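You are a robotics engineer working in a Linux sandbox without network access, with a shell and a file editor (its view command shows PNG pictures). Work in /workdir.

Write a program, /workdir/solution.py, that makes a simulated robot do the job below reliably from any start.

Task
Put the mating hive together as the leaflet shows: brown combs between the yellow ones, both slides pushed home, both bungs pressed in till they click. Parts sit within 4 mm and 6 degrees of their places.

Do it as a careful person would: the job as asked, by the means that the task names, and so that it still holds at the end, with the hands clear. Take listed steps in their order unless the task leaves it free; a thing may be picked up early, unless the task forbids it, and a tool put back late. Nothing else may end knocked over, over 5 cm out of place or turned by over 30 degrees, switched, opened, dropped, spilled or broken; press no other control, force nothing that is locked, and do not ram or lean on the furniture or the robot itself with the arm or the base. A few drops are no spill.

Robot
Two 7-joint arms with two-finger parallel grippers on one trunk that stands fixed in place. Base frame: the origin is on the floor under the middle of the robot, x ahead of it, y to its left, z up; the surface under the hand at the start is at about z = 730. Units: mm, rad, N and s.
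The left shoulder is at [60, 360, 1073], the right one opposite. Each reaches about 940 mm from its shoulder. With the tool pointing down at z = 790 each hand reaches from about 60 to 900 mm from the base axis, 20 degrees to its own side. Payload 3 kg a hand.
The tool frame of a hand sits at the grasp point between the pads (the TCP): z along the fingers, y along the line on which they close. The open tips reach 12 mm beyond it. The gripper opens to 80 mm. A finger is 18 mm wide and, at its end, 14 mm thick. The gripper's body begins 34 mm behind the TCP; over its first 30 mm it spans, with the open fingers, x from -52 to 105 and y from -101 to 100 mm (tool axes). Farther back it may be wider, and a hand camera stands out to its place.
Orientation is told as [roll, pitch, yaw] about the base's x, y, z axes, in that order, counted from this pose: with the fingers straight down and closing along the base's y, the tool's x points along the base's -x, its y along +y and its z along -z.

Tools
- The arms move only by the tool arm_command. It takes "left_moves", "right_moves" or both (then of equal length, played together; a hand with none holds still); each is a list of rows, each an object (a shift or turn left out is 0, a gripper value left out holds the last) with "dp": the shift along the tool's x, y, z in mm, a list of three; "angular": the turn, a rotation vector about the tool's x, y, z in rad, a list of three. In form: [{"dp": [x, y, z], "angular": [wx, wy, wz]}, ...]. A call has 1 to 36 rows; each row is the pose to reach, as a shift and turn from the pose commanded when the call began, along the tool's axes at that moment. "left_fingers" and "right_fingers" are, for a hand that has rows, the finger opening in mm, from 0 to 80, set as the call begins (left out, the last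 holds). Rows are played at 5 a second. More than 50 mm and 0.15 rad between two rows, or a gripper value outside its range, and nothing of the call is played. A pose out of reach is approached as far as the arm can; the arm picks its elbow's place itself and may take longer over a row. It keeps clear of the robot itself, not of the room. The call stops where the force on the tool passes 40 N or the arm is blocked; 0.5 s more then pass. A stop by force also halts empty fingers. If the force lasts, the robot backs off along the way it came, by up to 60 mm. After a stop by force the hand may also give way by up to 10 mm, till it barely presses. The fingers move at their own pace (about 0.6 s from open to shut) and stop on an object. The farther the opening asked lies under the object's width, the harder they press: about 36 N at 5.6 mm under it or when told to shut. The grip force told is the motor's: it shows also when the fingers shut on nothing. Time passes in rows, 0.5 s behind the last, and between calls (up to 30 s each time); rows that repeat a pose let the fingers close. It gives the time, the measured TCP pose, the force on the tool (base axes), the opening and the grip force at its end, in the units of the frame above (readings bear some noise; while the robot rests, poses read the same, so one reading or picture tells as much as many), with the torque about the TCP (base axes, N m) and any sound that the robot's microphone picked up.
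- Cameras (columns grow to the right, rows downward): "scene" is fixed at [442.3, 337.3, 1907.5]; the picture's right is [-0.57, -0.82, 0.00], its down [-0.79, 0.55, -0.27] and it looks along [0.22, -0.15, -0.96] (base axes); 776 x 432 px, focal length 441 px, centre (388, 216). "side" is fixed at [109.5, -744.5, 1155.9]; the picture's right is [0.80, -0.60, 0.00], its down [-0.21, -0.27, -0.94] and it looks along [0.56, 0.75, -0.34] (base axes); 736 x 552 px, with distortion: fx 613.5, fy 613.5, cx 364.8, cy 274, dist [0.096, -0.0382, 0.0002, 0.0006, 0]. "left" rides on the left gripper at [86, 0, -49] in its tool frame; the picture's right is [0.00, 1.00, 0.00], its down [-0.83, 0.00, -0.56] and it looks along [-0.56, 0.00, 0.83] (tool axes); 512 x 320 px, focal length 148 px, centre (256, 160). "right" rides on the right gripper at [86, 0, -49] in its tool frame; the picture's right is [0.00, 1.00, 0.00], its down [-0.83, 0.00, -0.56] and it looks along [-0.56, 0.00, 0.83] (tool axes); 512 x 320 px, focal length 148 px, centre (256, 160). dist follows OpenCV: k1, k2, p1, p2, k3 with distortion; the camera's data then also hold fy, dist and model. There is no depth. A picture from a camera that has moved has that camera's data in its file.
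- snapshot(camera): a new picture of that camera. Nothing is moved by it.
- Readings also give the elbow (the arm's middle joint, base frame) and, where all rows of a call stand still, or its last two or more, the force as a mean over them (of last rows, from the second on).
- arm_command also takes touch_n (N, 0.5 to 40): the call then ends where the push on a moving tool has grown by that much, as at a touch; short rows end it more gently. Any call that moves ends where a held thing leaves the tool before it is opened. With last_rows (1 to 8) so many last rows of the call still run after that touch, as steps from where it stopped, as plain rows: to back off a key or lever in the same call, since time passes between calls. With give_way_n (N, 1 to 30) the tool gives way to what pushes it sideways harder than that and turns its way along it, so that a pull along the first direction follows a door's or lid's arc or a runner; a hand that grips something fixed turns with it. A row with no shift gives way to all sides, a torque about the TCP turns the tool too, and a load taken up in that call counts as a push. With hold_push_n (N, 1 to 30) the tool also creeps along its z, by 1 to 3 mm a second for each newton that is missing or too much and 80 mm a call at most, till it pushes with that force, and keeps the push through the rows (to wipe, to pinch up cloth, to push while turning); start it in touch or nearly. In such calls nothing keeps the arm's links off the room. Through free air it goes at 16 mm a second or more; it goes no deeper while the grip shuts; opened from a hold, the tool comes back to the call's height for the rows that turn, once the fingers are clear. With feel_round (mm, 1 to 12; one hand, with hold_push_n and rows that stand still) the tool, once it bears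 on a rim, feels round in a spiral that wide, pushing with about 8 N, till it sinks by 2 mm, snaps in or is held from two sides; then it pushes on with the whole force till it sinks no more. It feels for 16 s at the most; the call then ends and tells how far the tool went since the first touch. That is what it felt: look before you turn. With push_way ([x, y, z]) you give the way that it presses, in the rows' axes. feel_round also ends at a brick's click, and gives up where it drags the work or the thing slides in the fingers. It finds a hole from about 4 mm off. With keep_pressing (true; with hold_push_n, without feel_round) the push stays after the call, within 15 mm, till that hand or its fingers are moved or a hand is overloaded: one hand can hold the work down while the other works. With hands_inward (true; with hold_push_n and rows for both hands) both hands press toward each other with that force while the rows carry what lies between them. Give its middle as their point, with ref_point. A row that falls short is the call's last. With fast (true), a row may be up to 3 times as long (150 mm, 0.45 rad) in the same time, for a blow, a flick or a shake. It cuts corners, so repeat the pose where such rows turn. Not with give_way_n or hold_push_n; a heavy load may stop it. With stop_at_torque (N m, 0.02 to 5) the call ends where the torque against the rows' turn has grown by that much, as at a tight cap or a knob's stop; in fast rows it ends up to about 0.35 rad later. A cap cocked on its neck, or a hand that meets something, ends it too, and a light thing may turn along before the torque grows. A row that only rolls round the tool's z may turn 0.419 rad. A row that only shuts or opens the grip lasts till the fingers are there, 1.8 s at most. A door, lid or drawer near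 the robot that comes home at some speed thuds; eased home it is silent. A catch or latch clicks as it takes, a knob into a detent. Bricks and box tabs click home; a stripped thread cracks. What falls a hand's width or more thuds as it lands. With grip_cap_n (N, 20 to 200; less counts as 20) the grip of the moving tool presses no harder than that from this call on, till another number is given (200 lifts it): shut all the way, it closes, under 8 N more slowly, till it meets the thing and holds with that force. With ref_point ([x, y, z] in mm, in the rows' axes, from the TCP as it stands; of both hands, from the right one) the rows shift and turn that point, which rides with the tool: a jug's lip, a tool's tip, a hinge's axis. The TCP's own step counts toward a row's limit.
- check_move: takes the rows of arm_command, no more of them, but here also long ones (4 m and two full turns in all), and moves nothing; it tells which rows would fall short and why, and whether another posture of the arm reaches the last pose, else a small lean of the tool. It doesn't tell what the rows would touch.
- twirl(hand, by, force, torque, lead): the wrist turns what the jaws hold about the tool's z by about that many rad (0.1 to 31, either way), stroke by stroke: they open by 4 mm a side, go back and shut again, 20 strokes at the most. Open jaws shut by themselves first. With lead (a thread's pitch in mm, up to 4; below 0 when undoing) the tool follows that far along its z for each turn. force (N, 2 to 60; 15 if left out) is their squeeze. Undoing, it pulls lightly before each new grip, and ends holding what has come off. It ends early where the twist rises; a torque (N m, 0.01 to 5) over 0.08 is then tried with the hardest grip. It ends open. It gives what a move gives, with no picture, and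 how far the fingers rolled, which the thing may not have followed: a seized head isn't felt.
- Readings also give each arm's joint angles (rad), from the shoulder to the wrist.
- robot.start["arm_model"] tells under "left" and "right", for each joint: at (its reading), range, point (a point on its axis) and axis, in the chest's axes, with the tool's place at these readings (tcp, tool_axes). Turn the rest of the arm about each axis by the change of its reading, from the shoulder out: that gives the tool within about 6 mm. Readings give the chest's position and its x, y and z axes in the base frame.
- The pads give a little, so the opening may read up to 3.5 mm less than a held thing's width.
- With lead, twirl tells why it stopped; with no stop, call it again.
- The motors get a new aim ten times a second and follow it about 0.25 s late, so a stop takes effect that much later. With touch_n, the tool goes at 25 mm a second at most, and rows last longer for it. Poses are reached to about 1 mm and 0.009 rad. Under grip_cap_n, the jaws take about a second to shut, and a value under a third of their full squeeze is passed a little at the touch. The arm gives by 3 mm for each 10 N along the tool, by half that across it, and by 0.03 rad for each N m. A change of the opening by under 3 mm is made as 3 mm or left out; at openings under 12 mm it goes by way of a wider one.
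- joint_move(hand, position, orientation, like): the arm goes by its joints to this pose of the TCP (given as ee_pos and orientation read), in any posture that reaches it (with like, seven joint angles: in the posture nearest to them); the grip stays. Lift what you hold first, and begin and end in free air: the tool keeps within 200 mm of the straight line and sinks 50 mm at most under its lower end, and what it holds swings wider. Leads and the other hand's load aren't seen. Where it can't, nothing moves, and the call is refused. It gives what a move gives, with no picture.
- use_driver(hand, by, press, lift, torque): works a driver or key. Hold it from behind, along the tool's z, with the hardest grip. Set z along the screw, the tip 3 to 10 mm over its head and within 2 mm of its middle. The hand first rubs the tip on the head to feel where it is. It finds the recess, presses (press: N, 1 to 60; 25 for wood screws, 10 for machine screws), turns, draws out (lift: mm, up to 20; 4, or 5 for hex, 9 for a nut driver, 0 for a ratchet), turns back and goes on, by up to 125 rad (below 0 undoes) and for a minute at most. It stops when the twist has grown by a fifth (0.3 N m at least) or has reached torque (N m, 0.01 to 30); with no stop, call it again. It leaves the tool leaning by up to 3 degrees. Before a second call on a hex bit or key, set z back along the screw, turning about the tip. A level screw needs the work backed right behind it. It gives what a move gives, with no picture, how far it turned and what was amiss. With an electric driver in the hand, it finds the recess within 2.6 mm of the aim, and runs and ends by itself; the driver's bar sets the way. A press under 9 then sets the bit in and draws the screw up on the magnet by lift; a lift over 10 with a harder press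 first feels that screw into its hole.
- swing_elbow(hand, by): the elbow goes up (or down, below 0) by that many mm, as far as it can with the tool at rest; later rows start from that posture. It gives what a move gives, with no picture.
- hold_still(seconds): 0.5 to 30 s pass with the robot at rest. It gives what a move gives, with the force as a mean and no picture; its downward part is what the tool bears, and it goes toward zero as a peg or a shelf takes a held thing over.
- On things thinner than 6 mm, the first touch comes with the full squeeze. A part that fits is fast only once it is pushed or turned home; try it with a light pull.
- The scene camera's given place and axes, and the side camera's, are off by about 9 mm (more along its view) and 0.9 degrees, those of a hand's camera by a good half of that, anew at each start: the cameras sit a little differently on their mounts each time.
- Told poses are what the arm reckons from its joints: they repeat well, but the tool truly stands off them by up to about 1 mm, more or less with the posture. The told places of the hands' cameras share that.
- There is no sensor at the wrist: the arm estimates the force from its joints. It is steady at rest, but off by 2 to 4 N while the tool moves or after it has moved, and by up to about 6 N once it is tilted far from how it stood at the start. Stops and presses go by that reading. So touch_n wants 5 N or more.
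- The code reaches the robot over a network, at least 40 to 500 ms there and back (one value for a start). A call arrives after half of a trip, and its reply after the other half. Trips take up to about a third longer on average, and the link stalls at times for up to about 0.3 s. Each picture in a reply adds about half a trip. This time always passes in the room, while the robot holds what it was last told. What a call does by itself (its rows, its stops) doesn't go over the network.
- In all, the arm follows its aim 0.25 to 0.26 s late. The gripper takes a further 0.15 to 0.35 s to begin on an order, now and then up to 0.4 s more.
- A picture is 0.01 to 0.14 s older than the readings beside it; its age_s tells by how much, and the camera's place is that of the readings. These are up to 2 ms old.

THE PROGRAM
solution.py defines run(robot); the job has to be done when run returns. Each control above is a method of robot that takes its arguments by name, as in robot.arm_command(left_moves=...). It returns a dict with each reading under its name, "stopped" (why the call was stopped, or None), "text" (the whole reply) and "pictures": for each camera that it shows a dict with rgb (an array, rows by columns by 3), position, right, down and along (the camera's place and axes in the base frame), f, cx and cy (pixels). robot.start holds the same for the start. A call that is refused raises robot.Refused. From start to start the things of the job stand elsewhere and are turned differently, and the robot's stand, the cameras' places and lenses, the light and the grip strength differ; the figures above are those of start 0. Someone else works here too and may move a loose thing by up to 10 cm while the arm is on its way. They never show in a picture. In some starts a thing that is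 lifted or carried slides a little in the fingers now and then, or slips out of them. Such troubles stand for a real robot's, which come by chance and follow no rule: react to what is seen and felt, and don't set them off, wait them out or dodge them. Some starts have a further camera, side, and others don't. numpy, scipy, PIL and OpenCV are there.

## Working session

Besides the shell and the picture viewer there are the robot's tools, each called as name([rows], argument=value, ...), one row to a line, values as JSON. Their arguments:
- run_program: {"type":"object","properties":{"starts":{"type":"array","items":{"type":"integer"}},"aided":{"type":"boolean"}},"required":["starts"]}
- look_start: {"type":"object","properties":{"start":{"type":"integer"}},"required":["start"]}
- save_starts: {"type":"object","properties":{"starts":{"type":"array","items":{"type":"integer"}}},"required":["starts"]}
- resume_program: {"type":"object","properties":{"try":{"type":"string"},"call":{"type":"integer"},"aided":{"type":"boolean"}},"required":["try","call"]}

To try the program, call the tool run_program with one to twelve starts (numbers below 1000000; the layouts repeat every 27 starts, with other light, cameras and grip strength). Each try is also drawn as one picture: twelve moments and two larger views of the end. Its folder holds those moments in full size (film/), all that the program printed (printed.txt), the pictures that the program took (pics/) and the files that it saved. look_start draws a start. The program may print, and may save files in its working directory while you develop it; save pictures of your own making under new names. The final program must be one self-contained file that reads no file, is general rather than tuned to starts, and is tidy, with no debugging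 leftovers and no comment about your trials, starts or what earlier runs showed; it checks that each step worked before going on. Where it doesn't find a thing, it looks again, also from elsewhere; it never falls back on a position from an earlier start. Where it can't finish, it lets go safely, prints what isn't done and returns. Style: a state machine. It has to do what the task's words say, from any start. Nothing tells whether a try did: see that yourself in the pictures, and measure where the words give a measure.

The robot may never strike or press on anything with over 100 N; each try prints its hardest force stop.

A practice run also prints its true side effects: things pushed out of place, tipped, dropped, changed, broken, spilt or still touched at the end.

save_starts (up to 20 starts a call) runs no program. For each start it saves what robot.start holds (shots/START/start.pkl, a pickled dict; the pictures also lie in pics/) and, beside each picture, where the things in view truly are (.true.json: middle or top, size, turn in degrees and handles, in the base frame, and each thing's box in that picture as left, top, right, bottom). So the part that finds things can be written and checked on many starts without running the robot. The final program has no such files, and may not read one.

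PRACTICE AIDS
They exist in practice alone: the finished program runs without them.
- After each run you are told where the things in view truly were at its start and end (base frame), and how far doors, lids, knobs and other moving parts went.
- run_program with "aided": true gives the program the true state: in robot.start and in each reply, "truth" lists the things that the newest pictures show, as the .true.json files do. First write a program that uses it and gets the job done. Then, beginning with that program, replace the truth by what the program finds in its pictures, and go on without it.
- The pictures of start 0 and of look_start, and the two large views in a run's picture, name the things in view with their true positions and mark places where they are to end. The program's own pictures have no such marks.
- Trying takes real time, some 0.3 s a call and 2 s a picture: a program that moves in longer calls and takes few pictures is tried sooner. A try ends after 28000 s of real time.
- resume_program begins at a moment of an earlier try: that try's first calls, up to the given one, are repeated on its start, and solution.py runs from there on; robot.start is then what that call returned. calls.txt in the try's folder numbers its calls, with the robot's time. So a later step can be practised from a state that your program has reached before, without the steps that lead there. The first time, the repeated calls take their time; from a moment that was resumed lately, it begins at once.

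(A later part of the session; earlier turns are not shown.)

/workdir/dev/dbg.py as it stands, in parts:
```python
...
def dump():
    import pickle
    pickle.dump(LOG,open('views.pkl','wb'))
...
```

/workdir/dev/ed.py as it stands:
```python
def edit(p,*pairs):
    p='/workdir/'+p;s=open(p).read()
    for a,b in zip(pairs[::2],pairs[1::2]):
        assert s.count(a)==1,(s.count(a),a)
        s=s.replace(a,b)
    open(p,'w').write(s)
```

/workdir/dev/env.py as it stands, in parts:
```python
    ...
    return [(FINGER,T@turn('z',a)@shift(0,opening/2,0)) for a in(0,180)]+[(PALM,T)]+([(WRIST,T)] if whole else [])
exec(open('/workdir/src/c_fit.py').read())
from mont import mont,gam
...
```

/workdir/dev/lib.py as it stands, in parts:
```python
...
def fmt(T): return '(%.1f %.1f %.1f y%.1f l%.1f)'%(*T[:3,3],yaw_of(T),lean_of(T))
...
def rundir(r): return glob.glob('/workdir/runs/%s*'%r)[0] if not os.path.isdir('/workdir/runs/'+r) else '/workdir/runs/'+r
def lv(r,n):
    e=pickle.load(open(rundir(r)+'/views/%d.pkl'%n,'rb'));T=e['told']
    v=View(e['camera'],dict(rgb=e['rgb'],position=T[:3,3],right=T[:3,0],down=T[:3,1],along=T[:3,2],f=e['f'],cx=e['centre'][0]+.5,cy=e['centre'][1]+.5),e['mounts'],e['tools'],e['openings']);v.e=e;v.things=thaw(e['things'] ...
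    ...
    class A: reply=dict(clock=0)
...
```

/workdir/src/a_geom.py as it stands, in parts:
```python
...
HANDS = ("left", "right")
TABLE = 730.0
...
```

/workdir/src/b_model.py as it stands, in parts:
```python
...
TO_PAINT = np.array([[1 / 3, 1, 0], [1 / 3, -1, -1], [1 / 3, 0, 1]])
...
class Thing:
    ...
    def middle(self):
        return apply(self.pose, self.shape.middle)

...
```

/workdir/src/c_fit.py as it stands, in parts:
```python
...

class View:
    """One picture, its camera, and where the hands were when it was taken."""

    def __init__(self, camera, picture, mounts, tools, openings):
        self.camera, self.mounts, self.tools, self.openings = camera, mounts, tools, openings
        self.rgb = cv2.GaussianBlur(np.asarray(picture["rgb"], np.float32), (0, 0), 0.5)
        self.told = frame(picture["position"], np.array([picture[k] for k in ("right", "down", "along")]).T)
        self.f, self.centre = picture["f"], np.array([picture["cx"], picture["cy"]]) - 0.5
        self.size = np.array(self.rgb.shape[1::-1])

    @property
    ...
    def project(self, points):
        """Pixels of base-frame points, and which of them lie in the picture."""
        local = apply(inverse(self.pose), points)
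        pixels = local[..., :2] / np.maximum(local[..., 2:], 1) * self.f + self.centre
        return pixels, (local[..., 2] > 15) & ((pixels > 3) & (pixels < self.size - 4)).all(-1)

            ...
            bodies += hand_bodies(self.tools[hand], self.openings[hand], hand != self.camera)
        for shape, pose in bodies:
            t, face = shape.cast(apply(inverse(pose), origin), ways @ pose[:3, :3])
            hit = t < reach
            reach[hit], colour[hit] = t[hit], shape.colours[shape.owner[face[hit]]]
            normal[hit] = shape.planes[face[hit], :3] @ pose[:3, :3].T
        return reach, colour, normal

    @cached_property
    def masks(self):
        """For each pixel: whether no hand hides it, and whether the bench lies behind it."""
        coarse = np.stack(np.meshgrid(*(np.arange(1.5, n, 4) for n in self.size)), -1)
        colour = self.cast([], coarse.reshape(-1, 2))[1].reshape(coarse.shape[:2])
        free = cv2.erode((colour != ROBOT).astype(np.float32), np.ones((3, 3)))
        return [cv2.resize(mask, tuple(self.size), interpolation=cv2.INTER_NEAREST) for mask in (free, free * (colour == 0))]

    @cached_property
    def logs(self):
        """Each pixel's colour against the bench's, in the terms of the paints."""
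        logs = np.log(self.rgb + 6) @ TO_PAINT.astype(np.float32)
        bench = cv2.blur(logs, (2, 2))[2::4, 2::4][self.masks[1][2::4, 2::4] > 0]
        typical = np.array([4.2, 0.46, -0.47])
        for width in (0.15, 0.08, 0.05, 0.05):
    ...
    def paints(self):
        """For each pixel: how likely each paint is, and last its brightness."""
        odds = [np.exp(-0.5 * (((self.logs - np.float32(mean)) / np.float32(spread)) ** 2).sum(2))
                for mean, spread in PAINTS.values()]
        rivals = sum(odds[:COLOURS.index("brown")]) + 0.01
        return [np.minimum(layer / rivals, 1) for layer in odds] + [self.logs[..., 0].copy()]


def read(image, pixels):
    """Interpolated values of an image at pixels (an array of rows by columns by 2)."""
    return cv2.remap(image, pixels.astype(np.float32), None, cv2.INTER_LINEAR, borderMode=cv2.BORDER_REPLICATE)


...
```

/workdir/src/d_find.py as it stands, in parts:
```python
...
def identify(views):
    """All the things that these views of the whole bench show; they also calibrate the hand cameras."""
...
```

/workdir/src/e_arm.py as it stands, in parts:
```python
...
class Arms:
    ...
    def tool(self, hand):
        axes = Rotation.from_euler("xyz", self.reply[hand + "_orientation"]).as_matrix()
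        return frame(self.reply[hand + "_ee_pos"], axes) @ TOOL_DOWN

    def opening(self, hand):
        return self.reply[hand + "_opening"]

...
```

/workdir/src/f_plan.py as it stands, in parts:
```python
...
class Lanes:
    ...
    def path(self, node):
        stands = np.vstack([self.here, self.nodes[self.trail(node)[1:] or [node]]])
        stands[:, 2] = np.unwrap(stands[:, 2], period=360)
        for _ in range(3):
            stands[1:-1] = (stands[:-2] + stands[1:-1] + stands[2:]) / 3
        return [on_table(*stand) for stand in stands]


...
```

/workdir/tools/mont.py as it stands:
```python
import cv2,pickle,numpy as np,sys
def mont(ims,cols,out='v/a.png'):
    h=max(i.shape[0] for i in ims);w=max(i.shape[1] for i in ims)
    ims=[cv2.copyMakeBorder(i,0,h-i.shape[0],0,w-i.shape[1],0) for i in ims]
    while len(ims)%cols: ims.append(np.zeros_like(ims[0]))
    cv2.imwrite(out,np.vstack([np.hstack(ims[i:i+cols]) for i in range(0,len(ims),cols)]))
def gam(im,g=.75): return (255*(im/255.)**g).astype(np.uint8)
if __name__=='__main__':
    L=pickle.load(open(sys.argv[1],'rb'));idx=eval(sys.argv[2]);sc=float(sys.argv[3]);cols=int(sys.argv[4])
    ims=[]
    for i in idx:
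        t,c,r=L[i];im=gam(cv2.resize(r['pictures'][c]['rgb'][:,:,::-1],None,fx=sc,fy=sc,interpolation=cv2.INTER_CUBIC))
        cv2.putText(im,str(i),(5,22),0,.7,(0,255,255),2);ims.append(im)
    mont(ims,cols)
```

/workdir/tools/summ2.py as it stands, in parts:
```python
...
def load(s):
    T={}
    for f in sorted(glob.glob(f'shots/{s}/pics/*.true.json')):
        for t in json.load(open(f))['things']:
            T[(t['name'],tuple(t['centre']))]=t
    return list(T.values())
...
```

View /tmp/a.png

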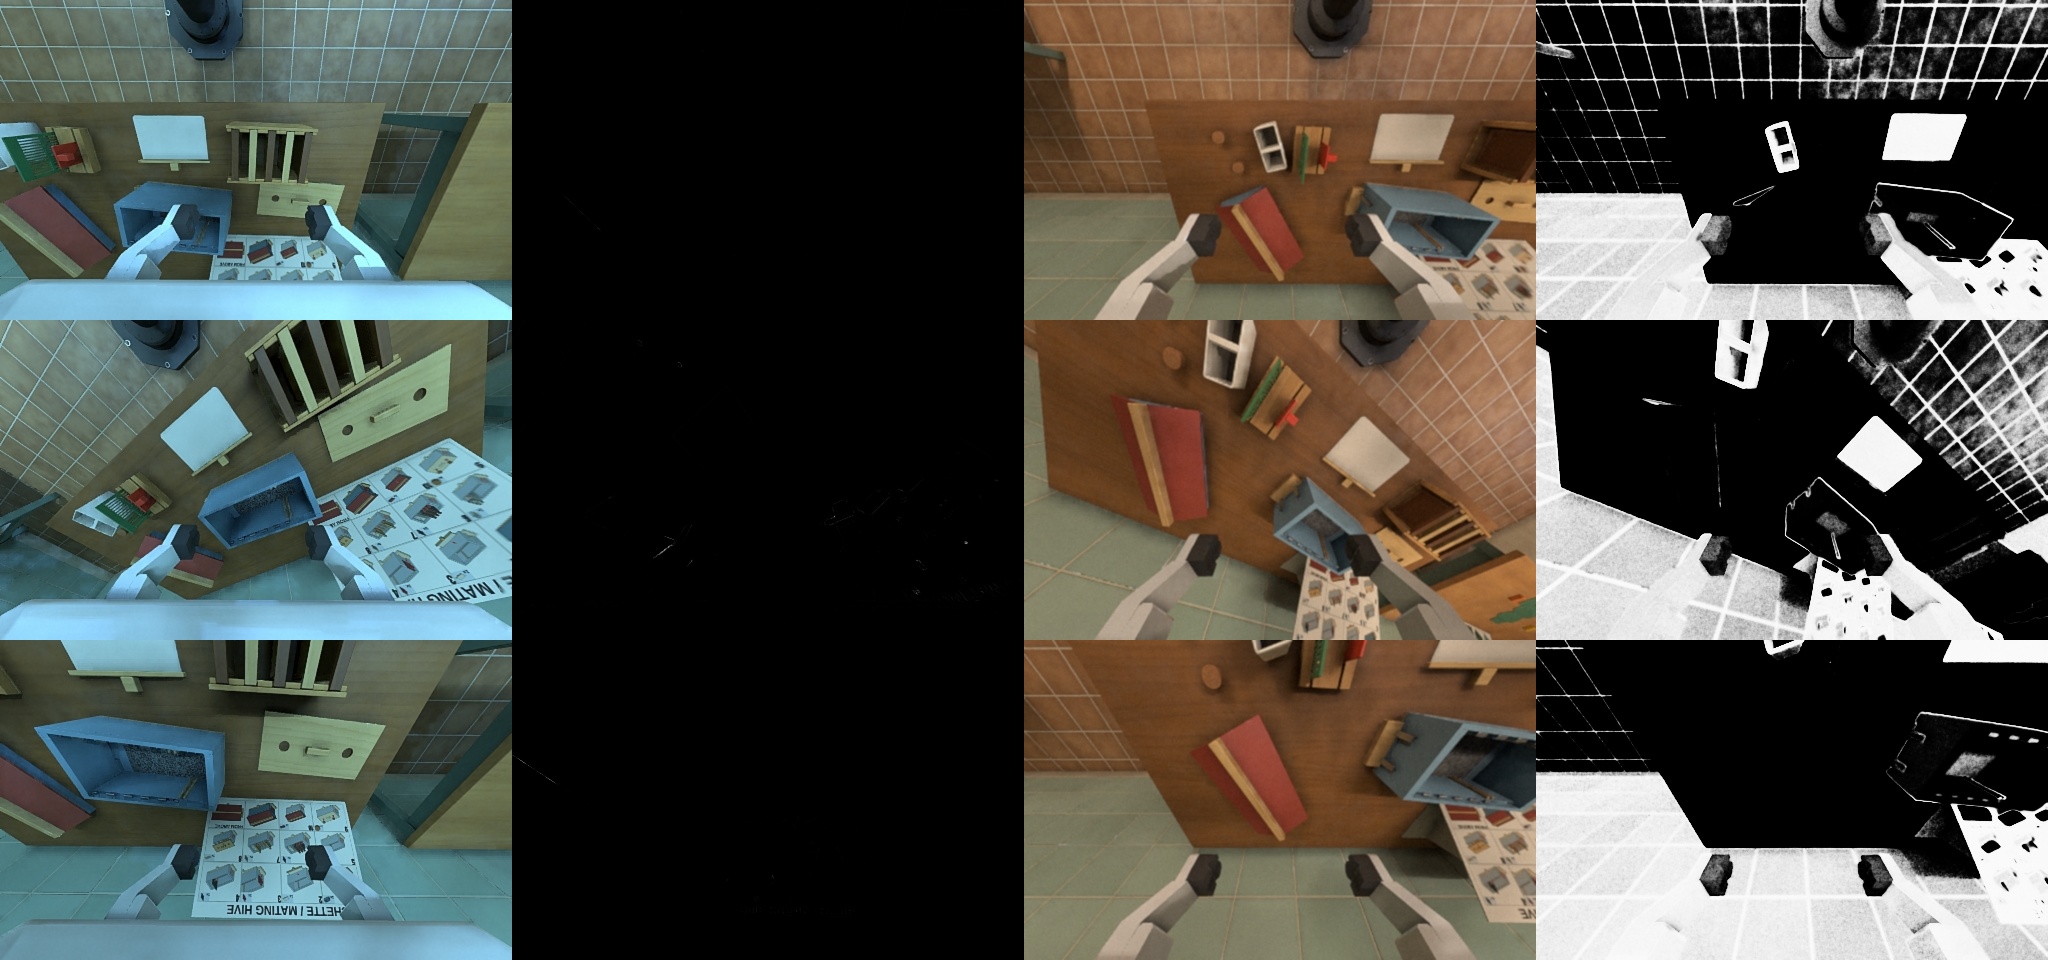

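```bash
cd /workdir && cat > dev/wb.py <<'E'
exec(open('/workdir/dev/lib.py').read())
rows=[]
for d in sorted(glob.glob('/workdir/runs/0[3-6]*')):
    fs=sorted(glob.glob(d+'/views/*.pkl'),key=lambda f:int(os.path.basename(f)[:-4]))
    if len(fs)<10 or int(os.path.basename(fs[0])[:-4])>8: continue
    r=os.path.basename(d)
    for f in fs[:10]+fs[10::14]:
        try: v=lv(r,int(os.path.basename(f)[:-4]))
        except Exception as e: continue
        if v.camera=='scene': continue
        logs=np.log(v.rgb+6)@TO_PAINT.astype(np.float32)
        typ=(logs-v.logs)[0,0]
        palm=np.median(logs[-14:,100:-100].reshape(-1,3),0);pr=np.median(v.rgb[-14:,100:-100].reshape(-1,3),0)
        rows.append((r,v.camera,v.n,f in fs[:10],typ,palm,pr))
pickle.dump(rows,open('/tmp/wb.pkl','wb'))
E
time python dev/wb.py; cat > /tmp/v5.py <<'E'
import pickle,numpy as np,collections
np.set_printoptions(precision=2,suppress=True,linewidth=200)
R=pickle.load(open('/tmp/wb.pkl','rb'))
G=collections.defaultdict(list)
for r in R: G[r[0],r[1]].append(r)
T=np.array([np.median([x[4] for x in g if x[3]],0) for g in G.values()]);P=np.array([np.median([x[5] for x in g if x[3]],0) for g in G.values()])
print(len(T));q=[0,1,5,25,50,75,95,99,100]
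for k in range(3): print('typ',np.percentile(T[:,k],q),'palm',np.percentile(P[:,k],q),'diff',np.percentile((T-P)[:,k],q))
D=np.array([x[4]-x[5] for x in R]);
for k in range(3): print('all diff',np.percentile(D[:,k],q))
K=list(G)
for i in np.argsort(P[:,1])[:8].tolist()+np.argsort(P[:,1])[-4:].tolist(): print(K[i],T[i],P[i],T[i]-P[i],G[K[i]][0][6])
m=np.median(D,0);bad=[x for x in R if np.abs((x[4]-x[5]-m)[1:]).max()>0.17];print(len(bad),len(R))
for x in bad[:30]: print(x[:4],x[4],x[5],x[4]-x[5],x[6])
E
python /tmp/v5.py
```

```text
Shell command timed out.
Tool interaction exceeded 880.0 seconds.
```

```bash

```

```text
(no output)
```

```bash
cd /workdir; pkill -f dev/wb.py; ls -la /tmp/wb.pkl 2>&1; cmp solution.py clean_064.py && echo clean; ls shots | wc -l; ls runs | wc -l; timeout 20 python - <<'E'
import time,pickle,glob
t=time.time();e=pickle.load(open('/workdir/runs/060_start326/views/4.pkl','rb')) if glob.glob('/workdir/runs/060_start326/views/4.pkl') else None;print(time.time()-t)
E
```

```text
ls: cannot access '/tmp/wb.pkl': No such file or directory
clean
30
284
0.08298778533935547
```

```bash
cd /workdir && cat > dev/wb.py <<'E'
exec(open('/workdir/dev/lib.py').read())
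rows=[];t0=time.time();seen=set()
for d in sorted(glob.glob('/workdir/runs/0[3-6]*'))[::-1]:
    r=os.path.basename(d)
    if r[4:] in seen or not os.path.isdir(d+'/views'): continue
    ns=sorted(int(f[:-4]) for f in os.listdir(d+'/views'))
    if len(ns)<10 or ns[0]>8: continue
    seen.add(r[4:])
    for n in [ns[0],ns[5]]+ns[40::70][:2]:
        v=lv(r,n)
        if v.camera=='scene': continue
        logs=np.log(v.rgb+6)@TO_PAINT.astype(np.float32)
        typ=(logs-v.logs)[0,0]
        palm=np.median(logs[-14:,100:-100].reshape(-1,3),0);pr=np.median(v.rgb[-14:,100:-100].reshape(-1,3),0)
        rows.append((r,v.camera,v.n,n in ns[:10],typ,palm,pr))
    if time.time()-t0>70: break
pickle.dump(rows,open('/tmp/wb.pkl','wb'));print(len(seen),time.time()-t0)
E
OMP_NUM_THREADS=1 timeout 110 python dev/wb.py; cat > /tmp/v5.py <<'E'
import pickle,numpy as np,collections
np.set_printoptions(precision=2,suppress=True,linewidth=200)
R=pickle.load(open('/tmp/wb.pkl','rb'));A=[x for x in R if x[3]]
T=np.array([x[4] for x in A]);P=np.array([x[5] for x in A])
print(len(T));q=[0,1,5,25,50,75,95,99,100]
for k in range(3): print('typ',np.percentile(T[:,k],q),'palm',np.percentile(P[:,k],q),'diff',np.percentile((T-P)[:,k],q))
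D=np.array([x[4]-x[5] for x in R]);
for k in range(3): print('all diff',np.percentile(D[:,k],q))
for i in np.argsort(P[:,1])[:8].tolist()+np.argsort(P[:,1])[-4:].tolist(): print(A[i][:3],T[i],P[i],T[i]-P[i],A[i][6])
m=np.median(D,0);bad=[x for x in R if np.abs((x[4]-x[5]-m)[1:]).max()>0.17];print(len(bad),len(R))
for x in bad[:30]: print(x[:4],x[4],x[5],x[4]-x[5],x[6])
E
timeout 20 python /tmp/v5.py
```

```text
162 8.261337280273438
324
typ [3.8  3.9  3.98 4.14 4.21 4.32 4.44 4.51 4.65] palm [4.4  4.45 4.6  4.78 4.98 5.15 5.3  5.42 5.53] diff [-1.18 -1.13 -1.05 -0.94 -0.79 -0.52 -0.42 -0.35 -0.31]
typ [0.23 0.32 0.36 0.4  0.42 0.44 0.47 0.5  0.52] palm [-0.37 -0.06 -0.01  0.06  0.1   0.12  0.16  0.19  0.22] diff [0.27 0.28 0.28 0.31 0.32 0.33 0.41 0.42 0.67]
typ [-0.63 -0.62 -0.6  -0.56 -0.54 -0.52 -0.48 -0.45  0.  ] palm [-0.28 -0.25 -0.22 -0.18 -0.12 -0.1  -0.06 -0.04  0.11] diff [-0.54 -0.49 -0.47 -0.44 -0.41 -0.36 -0.32 -0.31 -0.1 ]
all diff [-1.18 -1.12 -1.03 -0.84 -0.57 -0.42 -0.16  0.07  0.24]
all diff [0.05 0.1  0.19 0.27 0.31 0.33 0.41 0.43 0.82]
all diff [-0.54 -0.49 -0.46 -0.42 -0.37 -0.32 -0.21 -0.1  -0.01]
('065_start353', 'left', 4) [4.34 0.3  0.  ] [ 5.37 -0.37  0.11] [-1.03  0.67 -0.1 ] [155.4  228.03 253.94]
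('045_start240', 'right', 15) [ 4.28  0.34 -0.51] [ 4.71 -0.07 -0.19] [-0.42  0.41 -0.32] [105.99 115.43  93.93]
('043_start196', 'right', 15) [ 4.06  0.23 -0.37] [ 4.95 -0.07  0.03] [-0.89  0.3  -0.4 ] [126.99 136.68 140.41]
('056_start309', 'right', 15) [ 4.08  0.35 -0.54] [ 4.45 -0.06 -0.2 ] [-0.37  0.41 -0.34] [81.38 87.41 70.6 ]
('045_start247', 'right', 15) [ 4.34  0.36 -0.5 ] [ 4.74 -0.05 -0.18] [-0.4   0.42 -0.32] [110.96 117.11  96.92]
('063_start341', 'right', 15) [ 4.27  0.37 -0.51] [ 4.72 -0.04 -0.18] [-0.45  0.41 -0.33] [109.   115.02  94.43]
('033_start114', 'right', 15) [ 4.32  0.38 -0.49] [ 4.75 -0.03 -0.14] [-0.43  0.41 -0.35] [112.39 116.57 100.18]
('039_start132', 'right', 15) [ 4.    0.4  -0.58] [ 4.4  -0.02 -0.24] [-0.4   0.43 -0.34] [80.67 82.99 63.5 ]
('043_start203', 'left', 4) [ 4.2   0.48 -0.58] [ 4.78  0.19 -0.2 ] [-0.58  0.29 -0.38] [140.55 112.07  90.64]
('063_start331', 'left', 4) [ 4.18  0.52 -0.62] [ 5.15  0.19 -0.15] [-0.96  0.33 -0.47] [199.16 163.33 139.6 ]
('056_start308', 'right', 15) [ 3.97  0.51 -0.63] [ 4.45  0.2  -0.28] [-0.48  0.31 -0.35] [96.22 84.87 62.11]
('032_start80', 'right', 15) [ 4.19  0.5  -0.57] [ 4.87  0.22 -0.19] [-0.67  0.28 -0.38] [155.13 122.64  99.68]
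34 627
('065_start353', 'left', 4, True) [4.34 0.3  0.  ] [ 5.37 -0.37  0.11] [-1.03  0.67 -0.1 ] [155.4  228.03 253.94]
('063_start341', 'right', 100, False) [ 4.42  0.32 -0.37] [ 4.41  0.07 -0.18] [ 0.02  0.25 -0.19] [93.   79.77 66.21]
('063_start336', 'left', 103, False) [ 4.11  0.43 -0.55] [ 4.38  0.29 -0.33] [-0.27  0.13 -0.22] [104.06  74.46  51.72]
('063_start335', 'left', 100, False) [ 4.19  0.43 -0.52] [ 4.34  0.33 -0.34] [-0.16  0.11 -0.18] [100.89  71.25  48.68]
('063_start333', 'left', 101, False) [ 4.22  0.44 -0.55] [ 4.3   0.34 -0.44] [-0.07  0.1  -0.11] [93.98 71.59 45.38]
('063_start332', 'right', 102, False) [ 3.88  0.46 -0.55] [ 4.26  0.25 -0.35] [-0.38  0.21 -0.19] [87.93 67.6  45.19]
('060_start328', 'right', 96, False) [ 4.51  0.36 -0.41] [ 4.58  0.18 -0.25] [-0.07  0.18 -0.16] [108.97  95.06  71.19]
('060_start327', 'right', 104, False) [ 3.96  0.43 -0.63] [ 3.78 -0.38 -0.62] [ 0.18  0.81 -0.01] [35.51 55.78 26.83]
('060_start319', 'left', 103, False) [ 4.5   0.33 -0.37] [ 4.5   0.23 -0.3 ] [ 0.    0.11 -0.08] [109.46  85.83  62.18]
('056_start317', 'left', 100, False) [ 3.92  0.35 -0.43] [ 4.22  0.22 -0.23] [-0.3   0.13 -0.2 ] [83.17 62.63 49.82]
('056_start315', 'right', 93, False) [ 4.39  0.39 -0.41] [ 4.32  0.15 -0.25] [ 0.07  0.23 -0.16] [84.63 71.86 54.37]
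('056_start308', 'left', 100, False) [ 3.95  0.39 -0.53] [ 4.11  0.32 -0.4 ] [-0.16  0.07 -0.13] [79.48 56.46 36.07]
('056_start307', 'right', 106, False) [ 4.24  0.43 -0.51] [ 4.44  0.32 -0.31] [-0.2   0.11 -0.2 ] [111.18  78.77  55.79]
('049_start292', 'left', 103, False) [ 4.44  0.37 -0.41] [ 4.42  0.3  -0.38] [ 0.02  0.08 -0.03] [108.96  79.55  51.9 ]
('049_start291', 'left', 102, False) [ 4.29  0.37 -0.48] [ 4.23  0.29 -0.32] [ 0.06  0.07 -0.17] [86.   63.48 45.2 ]
('049_start287', 'right', 101, False) [ 4.08  0.42 -0.55] [ 4.39 -0.07 -0.03] [-0.3   0.49 -0.51] [70.65 76.9  75.89]
('048_start281', 'left', 103, False) [ 4.2   0.37 -0.48] [ 4.38  0.26 -0.31] [-0.18  0.11 -0.17] [99.82 75.39 52.88]
('045_start247', 'right', 96, False) [ 4.57  0.31 -0.36] [ 4.79  0.09 -0.18] [-0.22  0.22 -0.18] [153.94 120.83  77.  ]
('045_start245', 'right', 103, False) [ 4.31  0.42 -0.54] [ 4.47  0.29 -0.3 ] [-0.16  0.12 -0.24] [112.01  81.99  59.11]
('045_start242', 'right', 89, False) [ 4.47  0.34 -0.4 ] [ 4.9   0.1  -0.22] [-0.42  0.24 -0.18] [150.81 134.53 101.33]
('045_start240', 'right', 97, False) [ 4.46  0.3  -0.39] [ 4.7   0.06 -0.23] [-0.24  0.23 -0.17] [138.21 111.34  73.04]
('045_start227', 'left', 101, False) [ 4.27  0.38 -0.56] [ 4.64  0.26 -0.35] [-0.38  0.13 -0.2 ] [133.62 101.5   69.06]
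('044_start228', 'right', 96, False) [ 4.59  0.36 -0.35] [ 4.45  0.11 -0.16] [ 0.14  0.25 -0.19] [92.41 81.34 67.88]
('044_start221', 'left', 98, False) [ 4.24  0.38 -0.48] [ 4.38  0.24 -0.3 ] [-0.14  0.14 -0.18] [97.89 75.2  53.05]
('044_start220', 'right', 97, False) [ 4.39  0.36 -0.37] [ 4.45  0.18 -0.2 ] [-0.06  0.18 -0.17] [95.02 81.39 63.6 ]
('043_start192', 'right', 104, False) [ 4.08  0.41 -0.51] [ 4.05 -0.41 -0.47] [ 0.03  0.82 -0.05] [45.11 71.14 42.47]
('037_start126', 'left', 96, False) [ 4.41  0.38 -0.43] [ 4.57  0.23 -0.27] [-0.16  0.15 -0.16] [116.58  91.32  69.12]
('037_start123', 'left', 95, False) [ 4.14  0.42 -0.47] [ 4.28  0.33 -0.29] [-0.14  0.09 -0.18] [87.79 65.08 49.89]
('033_start119', 'left', 104, False) [ 4.21  0.39 -0.41] [ 4.09  0.29 -0.35] [ 0.12  0.1  -0.06] [75.17 55.07 37.2 ]
('033_start112', 'right', 96, False) [ 4.57  0.37 -0.4 ] [ 4.46  0.13 -0.2 ] [ 0.12  0.24 -0.2 ] [95.1  82.12 66.19]
```

```bash
cd /workdir && sed -n 1,75p src/e_arm.py; grep -n "View(" src/*.py dev/dbg2.py; cat > /tmp/v6.py <<'E'
exec(open('/workdir/dev/lib.py').read())
np.set_printoptions(precision=2,suppress=True,linewidth=200)
def palm(rgb): return np.median(np.log(np.asarray(rgb,np.float32)[-14:,100:-100]+6)@TO_PAINT,(0,1))
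P=[]
for f in glob.glob('/workdir/shots/*/start.pkl'):
    st=pickle.load(open(f,'rb'))
    P+=[palm(st['pictures'][h]['rgb']) for h in HANDS]
P=np.array(P);print(len(P));[print(np.percentile(P[:,k],[0,5,25,50,75,95,100])) for k in range(3)]
for n in (4,6,8,10,12,26,28,30,48,50,52,15,17,19): v=lv('065_start353',n);print(n,v.camera,palm(v.rgb))
E
timeout 60 python /tmp/v6.py
```

```text
# ---------------------------------------------------------------- the arms

SIDE = {"left": 1, "right": -1}
OTHER = {"left": "right", "right": "left"}
SHOULDERS = {hand: np.array([60.0, 360.0 * side, 1073.0]) for hand, side in SIDE.items()}
UPPER_ARM, FOREARM, WRIST_OFFSET, HAND_LENGTH = 326.6, 392.8, 88.0, 207.0
FULL_STRETCH = 713.0
TWIST_RANGE = (-195.0, 105.0)
PARKING = (490, 400, 1060, -50, 15)  # Where the left hand waits (x, y, z, yaw, tilt); mirrored for the right one.
OUT_OF_REACH = "out of reach"


class Trouble(Exception):
    """A step didn't go as planned."""


def tool_pose(x, y, z, yaw=0.0, tilt=0.0):
    """Fingers down, turned by yaw, and tilted away from the hand camera's side."""
    return shift(x, y, z) @ turn("z", yaw) @ turn("y", -tilt) @ TOOL_DOWN


def pointing(heading, slope):
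    return np.array([math.cos(heading) * math.cos(slope), math.sin(heading) * math.cos(slope), math.sin(slope)])


class Posture:
    """How an arm with its elbow up reaches a tool pose."""

    def __init__(self, hand, tool):
        self.hand, self.tool, self.shoulder = hand, tool, SHOULDERS[hand]
        z = tool[:3, 2]
        flange = tool[:3, 3] - HAND_LENGTH * z
        forearm = (flange - self.shoulder) * [1, 1, 0]
        for _ in range(5):
            link = forearm - (forearm @ z) * z
            self.link = link / (math.hypot(*link.tolist()) + 1e-9)
            self.wrist = flange - WRIST_OFFSET * self.link
            ahead, aside, up = (self.wrist - self.shoulder).tolist()
            self.stretch, level = math.hypot(ahead, aside, up), math.hypot(ahead, aside)
            cosine = (FOREARM ** 2 + self.stretch ** 2 - UPPER_ARM ** 2) / (2 * FOREARM * self.stretch)
            heading, slope = math.atan2(aside, ahead), math.atan2(up, level) - math.acos(min(cosine, 1))
            forearm = pointing(heading, slope - 0.212)
        self.elbow = self.wrist - FOREARM * pointing(heading, slope)
        self.bend = math.degrees(math.acos(min(max(forearm @ z, -1), 1)))
        dip = -z @ pointing(heading, slope - 0.212 + math.pi / 2) / (math.sin(math.radians(self.bend)) + 1e-9)
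        self.roll = math.degrees(math.acos(min(max(dip, -1), 1)))
        turned = math.degrees(math.atan2(-self.link @ tool[:3, 1], -self.link @ tool[:3, 0])) * SIDE[hand]
        self.twist = (turned + 225) % 360 - 225
        waiting = (PARKING[0], -PARKING[1] * SIDE[hand])
        self.room = min(math.dist(point[:2], waiting) for point in (tool[:3, 3], flange, self.wrist))

    @property
    def feasible(self):
        return (330 < self.stretch < FULL_STRETCH and 8 < self.bend < 160 and self.roll < 95 and self.room > 250
                and TWIST_RANGE[0] < self.twist < TWIST_RANGE[1])

    @property
    def strain(self):
        """Zero for an easy posture, about one next to a limit."""
        excess = [(self.stretch - 680) / 30, (35 - self.bend) / 25, (self.roll - 45) / 40,
                  (self.twist - 80) / 30, (-170 - self.twist) / 30]
        return sum(max(share, 0) ** 2 for share in excess)

    def balls(self):
        """Centres and radii of balls that cover the wrist and the forearm."""
        flange = self.wrist + WRIST_OFFSET * self.link
        centres = [flange + self.tool[:3, 2] * k for k in (-30, 30, 85)] + list(np.linspace(self.wrist, self.elbow, 6))
        return np.array(centres), np.array([58, 58, 56, 85, 80, 72, 72, 72, 80])

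    def twisted(self, twist):
        return self.tool @ turn("z", (self.twist - twist) * SIDE[self.hand])


def within_reach(hand, tool, spare=2.0):
src/e_arm.py:191:        return View(camera, picture, self.mounts, {hand: self.tool(hand) for hand in HANDS},
60
[4.44 4.57 4.69 4.81 4.96 5.07 5.11]
[-0.08 -0.    0.05  0.12  0.16  0.22  0.25]
[-0.25 -0.23 -0.2  -0.15 -0.14 -0.06 -0.02]
4 left [ 5.37 -0.37  0.11]
6 left [ 5.3  -0.36  0.15]
8 left [ 5.08 -0.34  0.13]
10 left [ 5.23 -0.36  0.13]
12 left [ 5.06 -0.34  0.11]
26 left [ 5.26 -0.37  0.14]
28 left [ 5.04 -0.35  0.16]
30 left [ 4.99 -0.34  0.1 ]
48 left [ 5.35 -0.37  0.14]
50 left [ 5.32 -0.36  0.15]
52 left [ 5.11 -0.34  0.12]
15 right [ 4.76  0.02 -0.21]
17 right [ 4.84  0.08 -0.2 ]
19 right [ 4.8   0.01 -0.21]
```

save_starts(starts=[353,196])

```text
shots/353: start.pkl, pics/000_scene.true.json, pics/000_right.true.json, pics/000_left.true.json, pics/000_side.true.json
shots/196: start.pkl, pics/000_scene.true.json, pics/000_right.true.json, pics/000_left.true.json, pics/000_side.true.json
```

```bash
cd /workdir && grep -n "^class Arms" -A16 src/e_arm.py; sed -n 186,193p src/e_arm.py; cat > /tmp/v7.py <<'E'
exec(open('/workdir/dev/lib.py').read())
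np.set_printoptions(precision=2,suppress=True,linewidth=200)
def palm(rgb): return np.median(np.log(np.asarray(rgb,np.float32)[-14:,100:-100]+6)@TO_PAINT,(0,1))
ims=[]
for s in (353,196):
    st=pickle.load(open(f'/workdir/shots/{s}/start.pkl','rb'))
    print([palm(st['pictures'][h]['rgb']) for h in HANDS]); ims.append(np.hstack([st['pictures'][h]['rgb'][:,:,::-1] for h in HANDS]))
cv2.imwrite('/tmp/a.png',np.vstack(ims))
E
timeout 60 python /tmp/v7.py
```

```text
112:class Arms:
113-    """The robot's controls in terms of poses in the base frame."""
114-
115-    def __init__(self, robot):
116-        self.robot, self.reply = robot, robot.start
117-        self.mounts = {camera: np.eye(4) for camera in HANDS}
118-        self.aims = {hand: self.tool(hand) for hand in HANDS}
119-        self.clicks = 0
120-
121-    def tool(self, hand):
122-        axes = Rotation.from_euler("xyz", self.reply[hand + "_orientation"]).as_matrix()
123-        return frame(self.reply[hand + "_ee_pos"], axes) @ TOOL_DOWN
124-
125-    def opening(self, hand):
126-        return self.reply[hand + "_opening"]
127-
128-    def wound_up(self, hand):
                break
        return self.opening(hand)

    def snapshot(self, camera):
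        picture = self.robot.snapshot(camera=camera)["pictures"][camera]
        return View(camera, picture, self.mounts, {hand: self.tool(hand) for hand in HANDS},
                    {hand: self.opening(hand) for hand in HANDS})
[array([ 5.11, -0.34,  0.13]), array([ 4.77,  0.01, -0.22])]
[array([ 4.62,  0.15, -0.18]), array([ 4.9 , -0.06,  0.01])]
```

View /tmp/a.png

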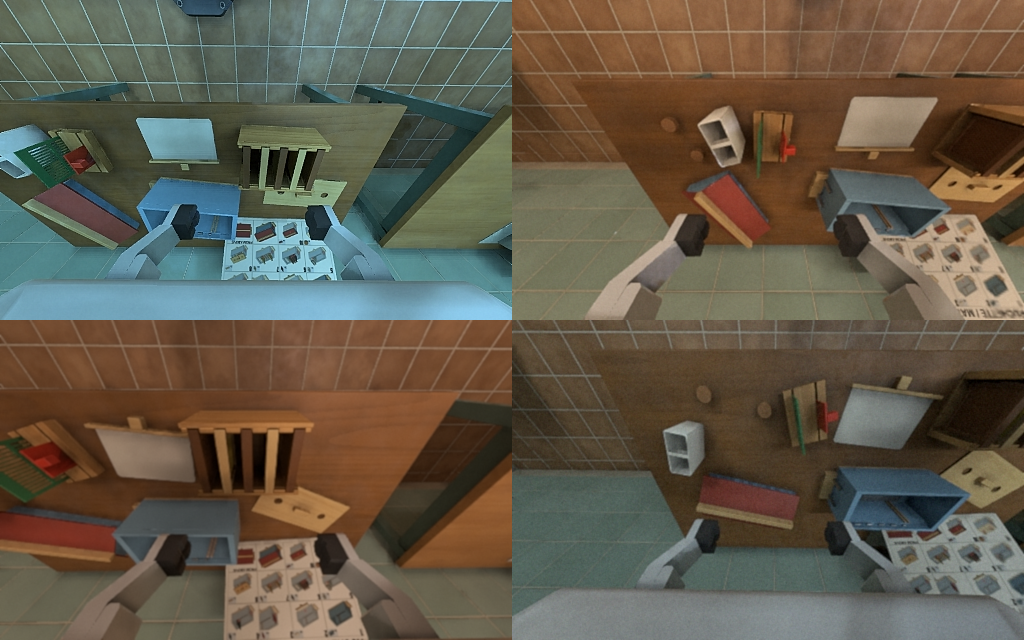

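```bash
cd /workdir && cat > /tmp/e4.py <<'E'
exec(open('dev/ed.py').read())
edit('src/c_fit.py',
'''class View:
''','''BENCH_HUE = np.array([0.42, -0.54])  # Red less green and blue less green, in logarithms.


class View:
''',
'''        self.size = np.array(self.rgb.shape[1::-1])
''','''        self.size, self.tinge = np.array(self.rgb.shape[1::-1]), np.zeros(2)
''',
'''    @cached_property
    def logs(self):
        """Each pixel's colour against the bench's, in the terms of the paints."""
        logs = np.log(self.rgb + 6) @ TO_PAINT.astype(np.float32)
        bench = cv2.blur(logs, (2, 2))[2::4, 2::4][self.masks[1][2::4, 2::4] > 0]
        typical = np.array([4.2, 0.46, -0.47])
''','''    def _raw_logs(self):
        """Each pixel's colour in the terms of the paints, and a sample of those that have the bench behind them."""
        logs = np.log(self.rgb + 6) @ TO_PAINT.astype(np.float32)
        return logs, cv2.blur(logs, (2, 2))[2::4, 2::4][self.masks[1][2::4, 2::4] > 0]

    def colour_cast(self):
        """For a view from high up: how far the commonest hue on the bench is off the usual one, if markedly."""
        counts = np.histogram2d(*(self._raw_logs()[1][:, 1:] - BENCH_HUE).T, 101, [(-1.01, 1.01)] * 2)[0]
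        offset = np.array(np.unravel_index(gaussian_filter(counts, 2).argmax(), counts.shape)) / 50 - 1
        return offset * (np.linalg.norm(offset) > 0.14)

    @cached_property
    def logs(self):
        """Each pixel's colour against the bench's, in the terms of the paints."""
        logs, bench = self._raw_logs()
        typical = np.r_[4.2, BENCH_HUE + self.tinge + (0.04, 0.07)]  # From that side, the search ends on the bench.
''')
edit('src/e_arm.py',
'''        self.clicks = 0
''','''        self.clicks, self.tinges = 0, {}
''',
'''        return View(camera, picture, self.mounts, {hand: self.tool(hand) for hand in HANDS},
                    {hand: self.opening(hand) for hand in HANDS})
''','''        view = View(camera, picture, self.mounts, {hand: self.tool(hand) for hand in HANDS},
                    {hand: self.opening(hand) for hand in HANDS})
        if camera not in self.tinges:  # Each camera's first picture is one of the survey's.
            self.tinges[camera] = view.colour_cast()
        view.tinge = self.tinges[camera]
        return view
''')
edit('src/c_fit.py','''(0.04, 0.07)]  # From that side, the search ends on the bench.''','''(0.04, 0.07)]  # A little away from the hue of bare wood.''')
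E
python /tmp/e4.py; cat > dev/wb.py <<'E'
exec(open('/workdir/dev/lib.py').read())
np.set_printoptions(precision=2,suppress=True,linewidth=200)
t0=time.time();seen=set();N=0
for d in sorted(glob.glob('/workdir/runs/0[3-6]*'))[::-1]:
    r=os.path.basename(d)
    if r[4:] in seen or not os.path.isdir(d+'/views'): continue
    ns=sorted(int(f[:-4]) for f in os.listdir(d+'/views'))
    if len(ns)<10 or ns[0]>8: continue
    seen.add(r[4:])
    for n in [ns[0],ns[5]]:
        v=lv(r,n);c=v.colour_cast();N+=1
        if c.any():
            t=(v._raw_logs()[0]-v.logs)[0,0];v=lv(r,n);v.tinge=c;print(r,n,v.camera,c,t,(v._raw_logs()[0]-v.logs)[0,0])
    if time.time()-t0>40: break
print(N)
r='065_start353';ns=sorted(int(f[:-4]) for f in os.listdir(rundir(r)+'/views'))
m={c:np.eye(4) for c in HANDS+('scene',)};V=[lv(r,n) for n in ns[:10]];T={}
for v in V: v.mounts=m;v.tinge=T.setdefault(v.camera,v.colour_cast())
for t in identify(V): print(t.kind,t.middle.round(),fmt(t.pose),'m%.2f w%.2f p%.2f'%(t.match,t.weakest,t.paint))
E
OMP_NUM_THREADS=1 timeout 150 python dev/wb.py
```

```text
065_start353 4 left [-0.48  0.26] [4.34 0.3  0.  ] [ 4.25 -0.06 -0.27]
063_start331 4 left [ 0.1 -0.1] [ 4.18  0.52 -0.62] [ 4.16  0.52 -0.63]
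060_start319 15 right [-0.14  0.1 ] [ 4.32  0.29 -0.44] [ 4.33  0.29 -0.44]
056_start316 4 left [-0.22  0.34] [ 4.05  0.5  -0.57] [ 4.83  0.19 -0.2 ]
056_start315 4 left [-0.28  0.34] [ 4.4   0.43 -0.57] [ 5.15  0.13 -0.2 ]
056_start308 15 right [ 0.1  -0.14] [ 3.97  0.51 -0.63] [ 3.95  0.51 -0.64]
049_start288 4 left [-0.36  0.38] [ 4.53  0.36 -0.52] [ 5.3   0.07 -0.16]
043_start207 4 left [-0.22  0.36] [ 4.39  0.5  -0.58] [ 5.11  0.2  -0.19]
043_start196 15 right [-0.2   0.18] [ 4.06  0.23 -0.37] [ 4.07  0.23 -0.36]
037_start126 4 left [-0.3  0.4] [ 4.32  0.41 -0.53] [ 5.11  0.12 -0.15]
324
roof [ 923. -359.  775.] (922.6 -359.3 730.0 y-155.4 l0.0) m0.77 w0.76 p0.77
body [830.  68. 792.] (832.2 85.4 730.0 y83.0 l0.0) m0.71 w0.65 p0.62
floor [624.  61. 740.] (672.8 61.1 730.0 y89.7 l0.0) m0.79 w0.76 p0.87
crown [816. 450. 743.] (816.4 449.8 730.0 y-95.4 l0.0) m0.82 w0.70 p0.79
rack [633. 336. 783.] (633.0 336.2 730.0 y-92.4 l0.0) m0.68 w0.53 p0.50
comb [636. 416. 794.] (636.3 416.1 748.0 y-92.4 l0.0) m0.00 w0.00 p0.00
foundation [635. 376. 794.] (634.6 376.1 748.0 y-92.4 l0.0) m0.00 w0.00 p0.00
comb [633. 336. 794.] (633.0 336.2 748.0 y-92.4 l0.0) m0.00 w0.00 p0.00
foundation [631. 296. 794.] (631.3 296.2 748.0 y-92.4 l0.0) m0.00 w0.00 p0.00
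comb [630. 256. 794.] (629.6 256.2 748.0 y-92.4 l0.0) m0.00 w0.00 p0.00
block [ 643. -219.  743.] (642.8 -218.9 730.0 y-92.8 l0.0) m0.76 w0.70 p0.50
leaflet [1038.  370.  865.] (974.5 371.5 729.0 y-91.7 l0.0) m0.71 w0.52 p0.75
grid [ 641. -245.  788.] (640.8 -243.3 735.8 y-93.2 l2.0) m0.78 w0.74 p0.68
gate [ 645. -180.  773.] (644.4 -191.7 735.7 y-92.5 l1.0) m0.76 w0.68 p0.62
feeder [ 617. -323.  779.] (617.1 -322.8 730.0 y-74.8 l0.0) m0.73 w0.70 p0.70
bung [ 692. -422.  741.] (692.0 -421.6 730.0 y-0.2 l0.0) m0.65 w0.54 p0.50
bung [ 606. -466.  741.] (605.6 -466.3 730.0 y0.1 l0.0) m0.66 w0.49 p0.50
```

```bash
cd /workdir && cat > /tmp/e5.py <<'E'
exec(open('dev/ed.py').read())
edit('src/c_fit.py',
'''    def _raw_logs(self):
        """Each pixel's colour in the terms of the paints, and a sample of those that have the bench behind them."""
        logs = np.log(self.rgb + 6) @ TO_PAINT.astype(np.float32)
        return logs, cv2.blur(logs, (2, 2))[2::4, 2::4][self.masks[1][2::4, 2::4] > 0]

''','',
'''        counts = np.histogram2d(*(self._raw_logs()[1][:, 1:] - BENCH_HUE).T, 101, [(-1.01, 1.01)] * 2)[0]
        offset = np.array(np.unravel_index(gaussian_filter(counts, 2).argmax(), counts.shape)) / 50 - 1
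''','''        pixels, inside = self.project(np.stack(np.meshgrid(np.r_[520:860:5], np.r_[-560:560:5], [TABLE]), -1)[:, :, 0])
        hues = (np.log(read(self.rgb, pixels) + 6) @ TO_PAINT)[inside & (read(self.masks[0], pixels) > 0.9), 1:]
        counts = np.histogram2d(*(hues - BENCH_HUE).T, 101, [(-1.01, 1.01)] * 2)[0]
        offset = np.array(np.unravel_index(gaussian_filter(counts, 3).argmax(), counts.shape)) / 50 - 1
''',
'''        logs, bench = self._raw_logs()
''','''        logs = np.log(self.rgb + 6) @ TO_PAINT.astype(np.float32)
        bench = cv2.blur(logs, (2, 2))[2::4, 2::4][self.masks[1][2::4, 2::4] > 0]
''')
E
python /tmp/e5.py; cat > dev/wb.py <<'E'
exec(open('/workdir/dev/lib.py').read())
np.set_printoptions(precision=2,suppress=True,linewidth=200)
t0=time.time();seen=set();N=0;M=[]
def typ(v): return (np.log(v.rgb[0,0]+6)@TO_PAINT-v.logs[0,0])
for d in sorted(glob.glob('/workdir/runs/0[3-6]*'))[::-1]:
    r=os.path.basename(d)
    if r[4:] in seen or not os.path.isdir(d+'/views'): continue
    ns=sorted(int(f[:-4]) for f in os.listdir(d+'/views'))
    if len(ns)<10 or ns[0]>8: continue
    seen.add(r[4:])
    for n in [ns[0],ns[5]]:
        v=lv(r,n);c=v.colour_cast();N+=1
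        pixels, inside = v.project(np.stack(np.meshgrid(np.r_[520:860:5], np.r_[-560:560:5], [TABLE]), -1)[:, :, 0])
        hues = (np.log(read(v.rgb, pixels) + 6) @ TO_PAINT)[inside & (read(v.masks[0], pixels) > 0.9), 1:]
        g=gaussian_filter(np.histogram2d(*(hues - BENCH_HUE).T, 101, [(-1.01, 1.01)] * 2)[0],3);i,j=np.unravel_index(g.argmax(),g.shape);top=g.max()
        g[np.hypot(*(np.indices(g.shape)-np.array([i,j])[:,None,None]))<9]=0;M.append(g.max()/top)
        if c.any():
            t=typ(v);v=lv(r,n);v.tinge=c;print(r,n,v.camera,c,t,typ(v))
    if time.time()-t0>40: break
print(N,np.percentile(M,[50,90,99,100]))
E
OMP_NUM_THREADS=1 timeout 150 python dev/wb.py
```

```text
065_start353 4 left [-0.48  0.28] [4.34 0.3  0.  ] [ 4.25 -0.06 -0.27]
060_start319 15 right [-0.14  0.12] [ 4.32  0.29 -0.44] [ 4.33  0.29 -0.44]
048_start270 15 right [-0.12  0.08] [ 3.96  0.32 -0.51] [ 3.98  0.32 -0.5 ]
043_start196 15 right [-0.2  0.2] [ 4.06  0.23 -0.37] [ 4.07  0.23 -0.36]
032_start83 4 left [-0.12  0.08] [ 4.16  0.32 -0.48] [ 4.18  0.31 -0.48]
324 [0.3  0.39 0.45 0.49]
```

```bash
cd /workdir && cp -r src src_bak_14 && cat src/*.py > solution.py && awk 'length>130' solution.py; timeout 60 python -c "import solution;print('ok')"; cp solution.py clean_066.py; diff clean_064.py solution.py
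```

```text
ok
315a316,318
> BENCH_HUE = np.array([0.42, -0.54])  # Red less green and blue less green, in logarithms.
> 
> 
324c327
<         self.size = np.array(self.rgb.shape[1::-1])
---
>         self.size, self.tinge = np.array(self.rgb.shape[1::-1]), np.zeros(2)
367a371,378
>     def colour_cast(self):
>         """For a view from high up: how far the commonest hue on the bench is off the usual one, if markedly."""
>         pixels, inside = self.project(np.stack(np.meshgrid(np.r_[520:860:5], np.r_[-560:560:5], [TABLE]), -1)[:, :, 0])
>         hues = (np.log(read(self.rgb, pixels) + 6) @ TO_PAINT)[inside & (read(self.masks[0], pixels) > 0.9), 1:]
>         counts = np.histogram2d(*(hues - BENCH_HUE).T, 101, [(-1.01, 1.01)] * 2)[0]
>         offset = np.array(np.unravel_index(gaussian_filter(counts, 3).argmax(), counts.shape)) / 50 - 1
>         return offset * (np.linalg.norm(offset) > 0.14)
> 
373c384
<         typical = np.array([4.2, 0.46, -0.47])
---
>         typical = np.r_[4.2, BENCH_HUE + self.tinge + (0.04, 0.07)]  # A little away from the hue of bare wood.
1100c1111
<         self.clicks = 0
---
>         self.clicks, self.tinges = 0, {}
1172c1183
<         return View(camera, picture, self.mounts, {hand: self.tool(hand) for hand in HANDS},
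---
>         view = View(camera, picture, self.mounts, {hand: self.tool(hand) for hand in HANDS},
1173a1185,1188
>         if camera not in self.tinges:  # Each camera's first picture is one of the survey's.
>             self.tinges[camera] = view.colour_cast()
>         view.tinge = self.tinges[camera]
>         return view
```

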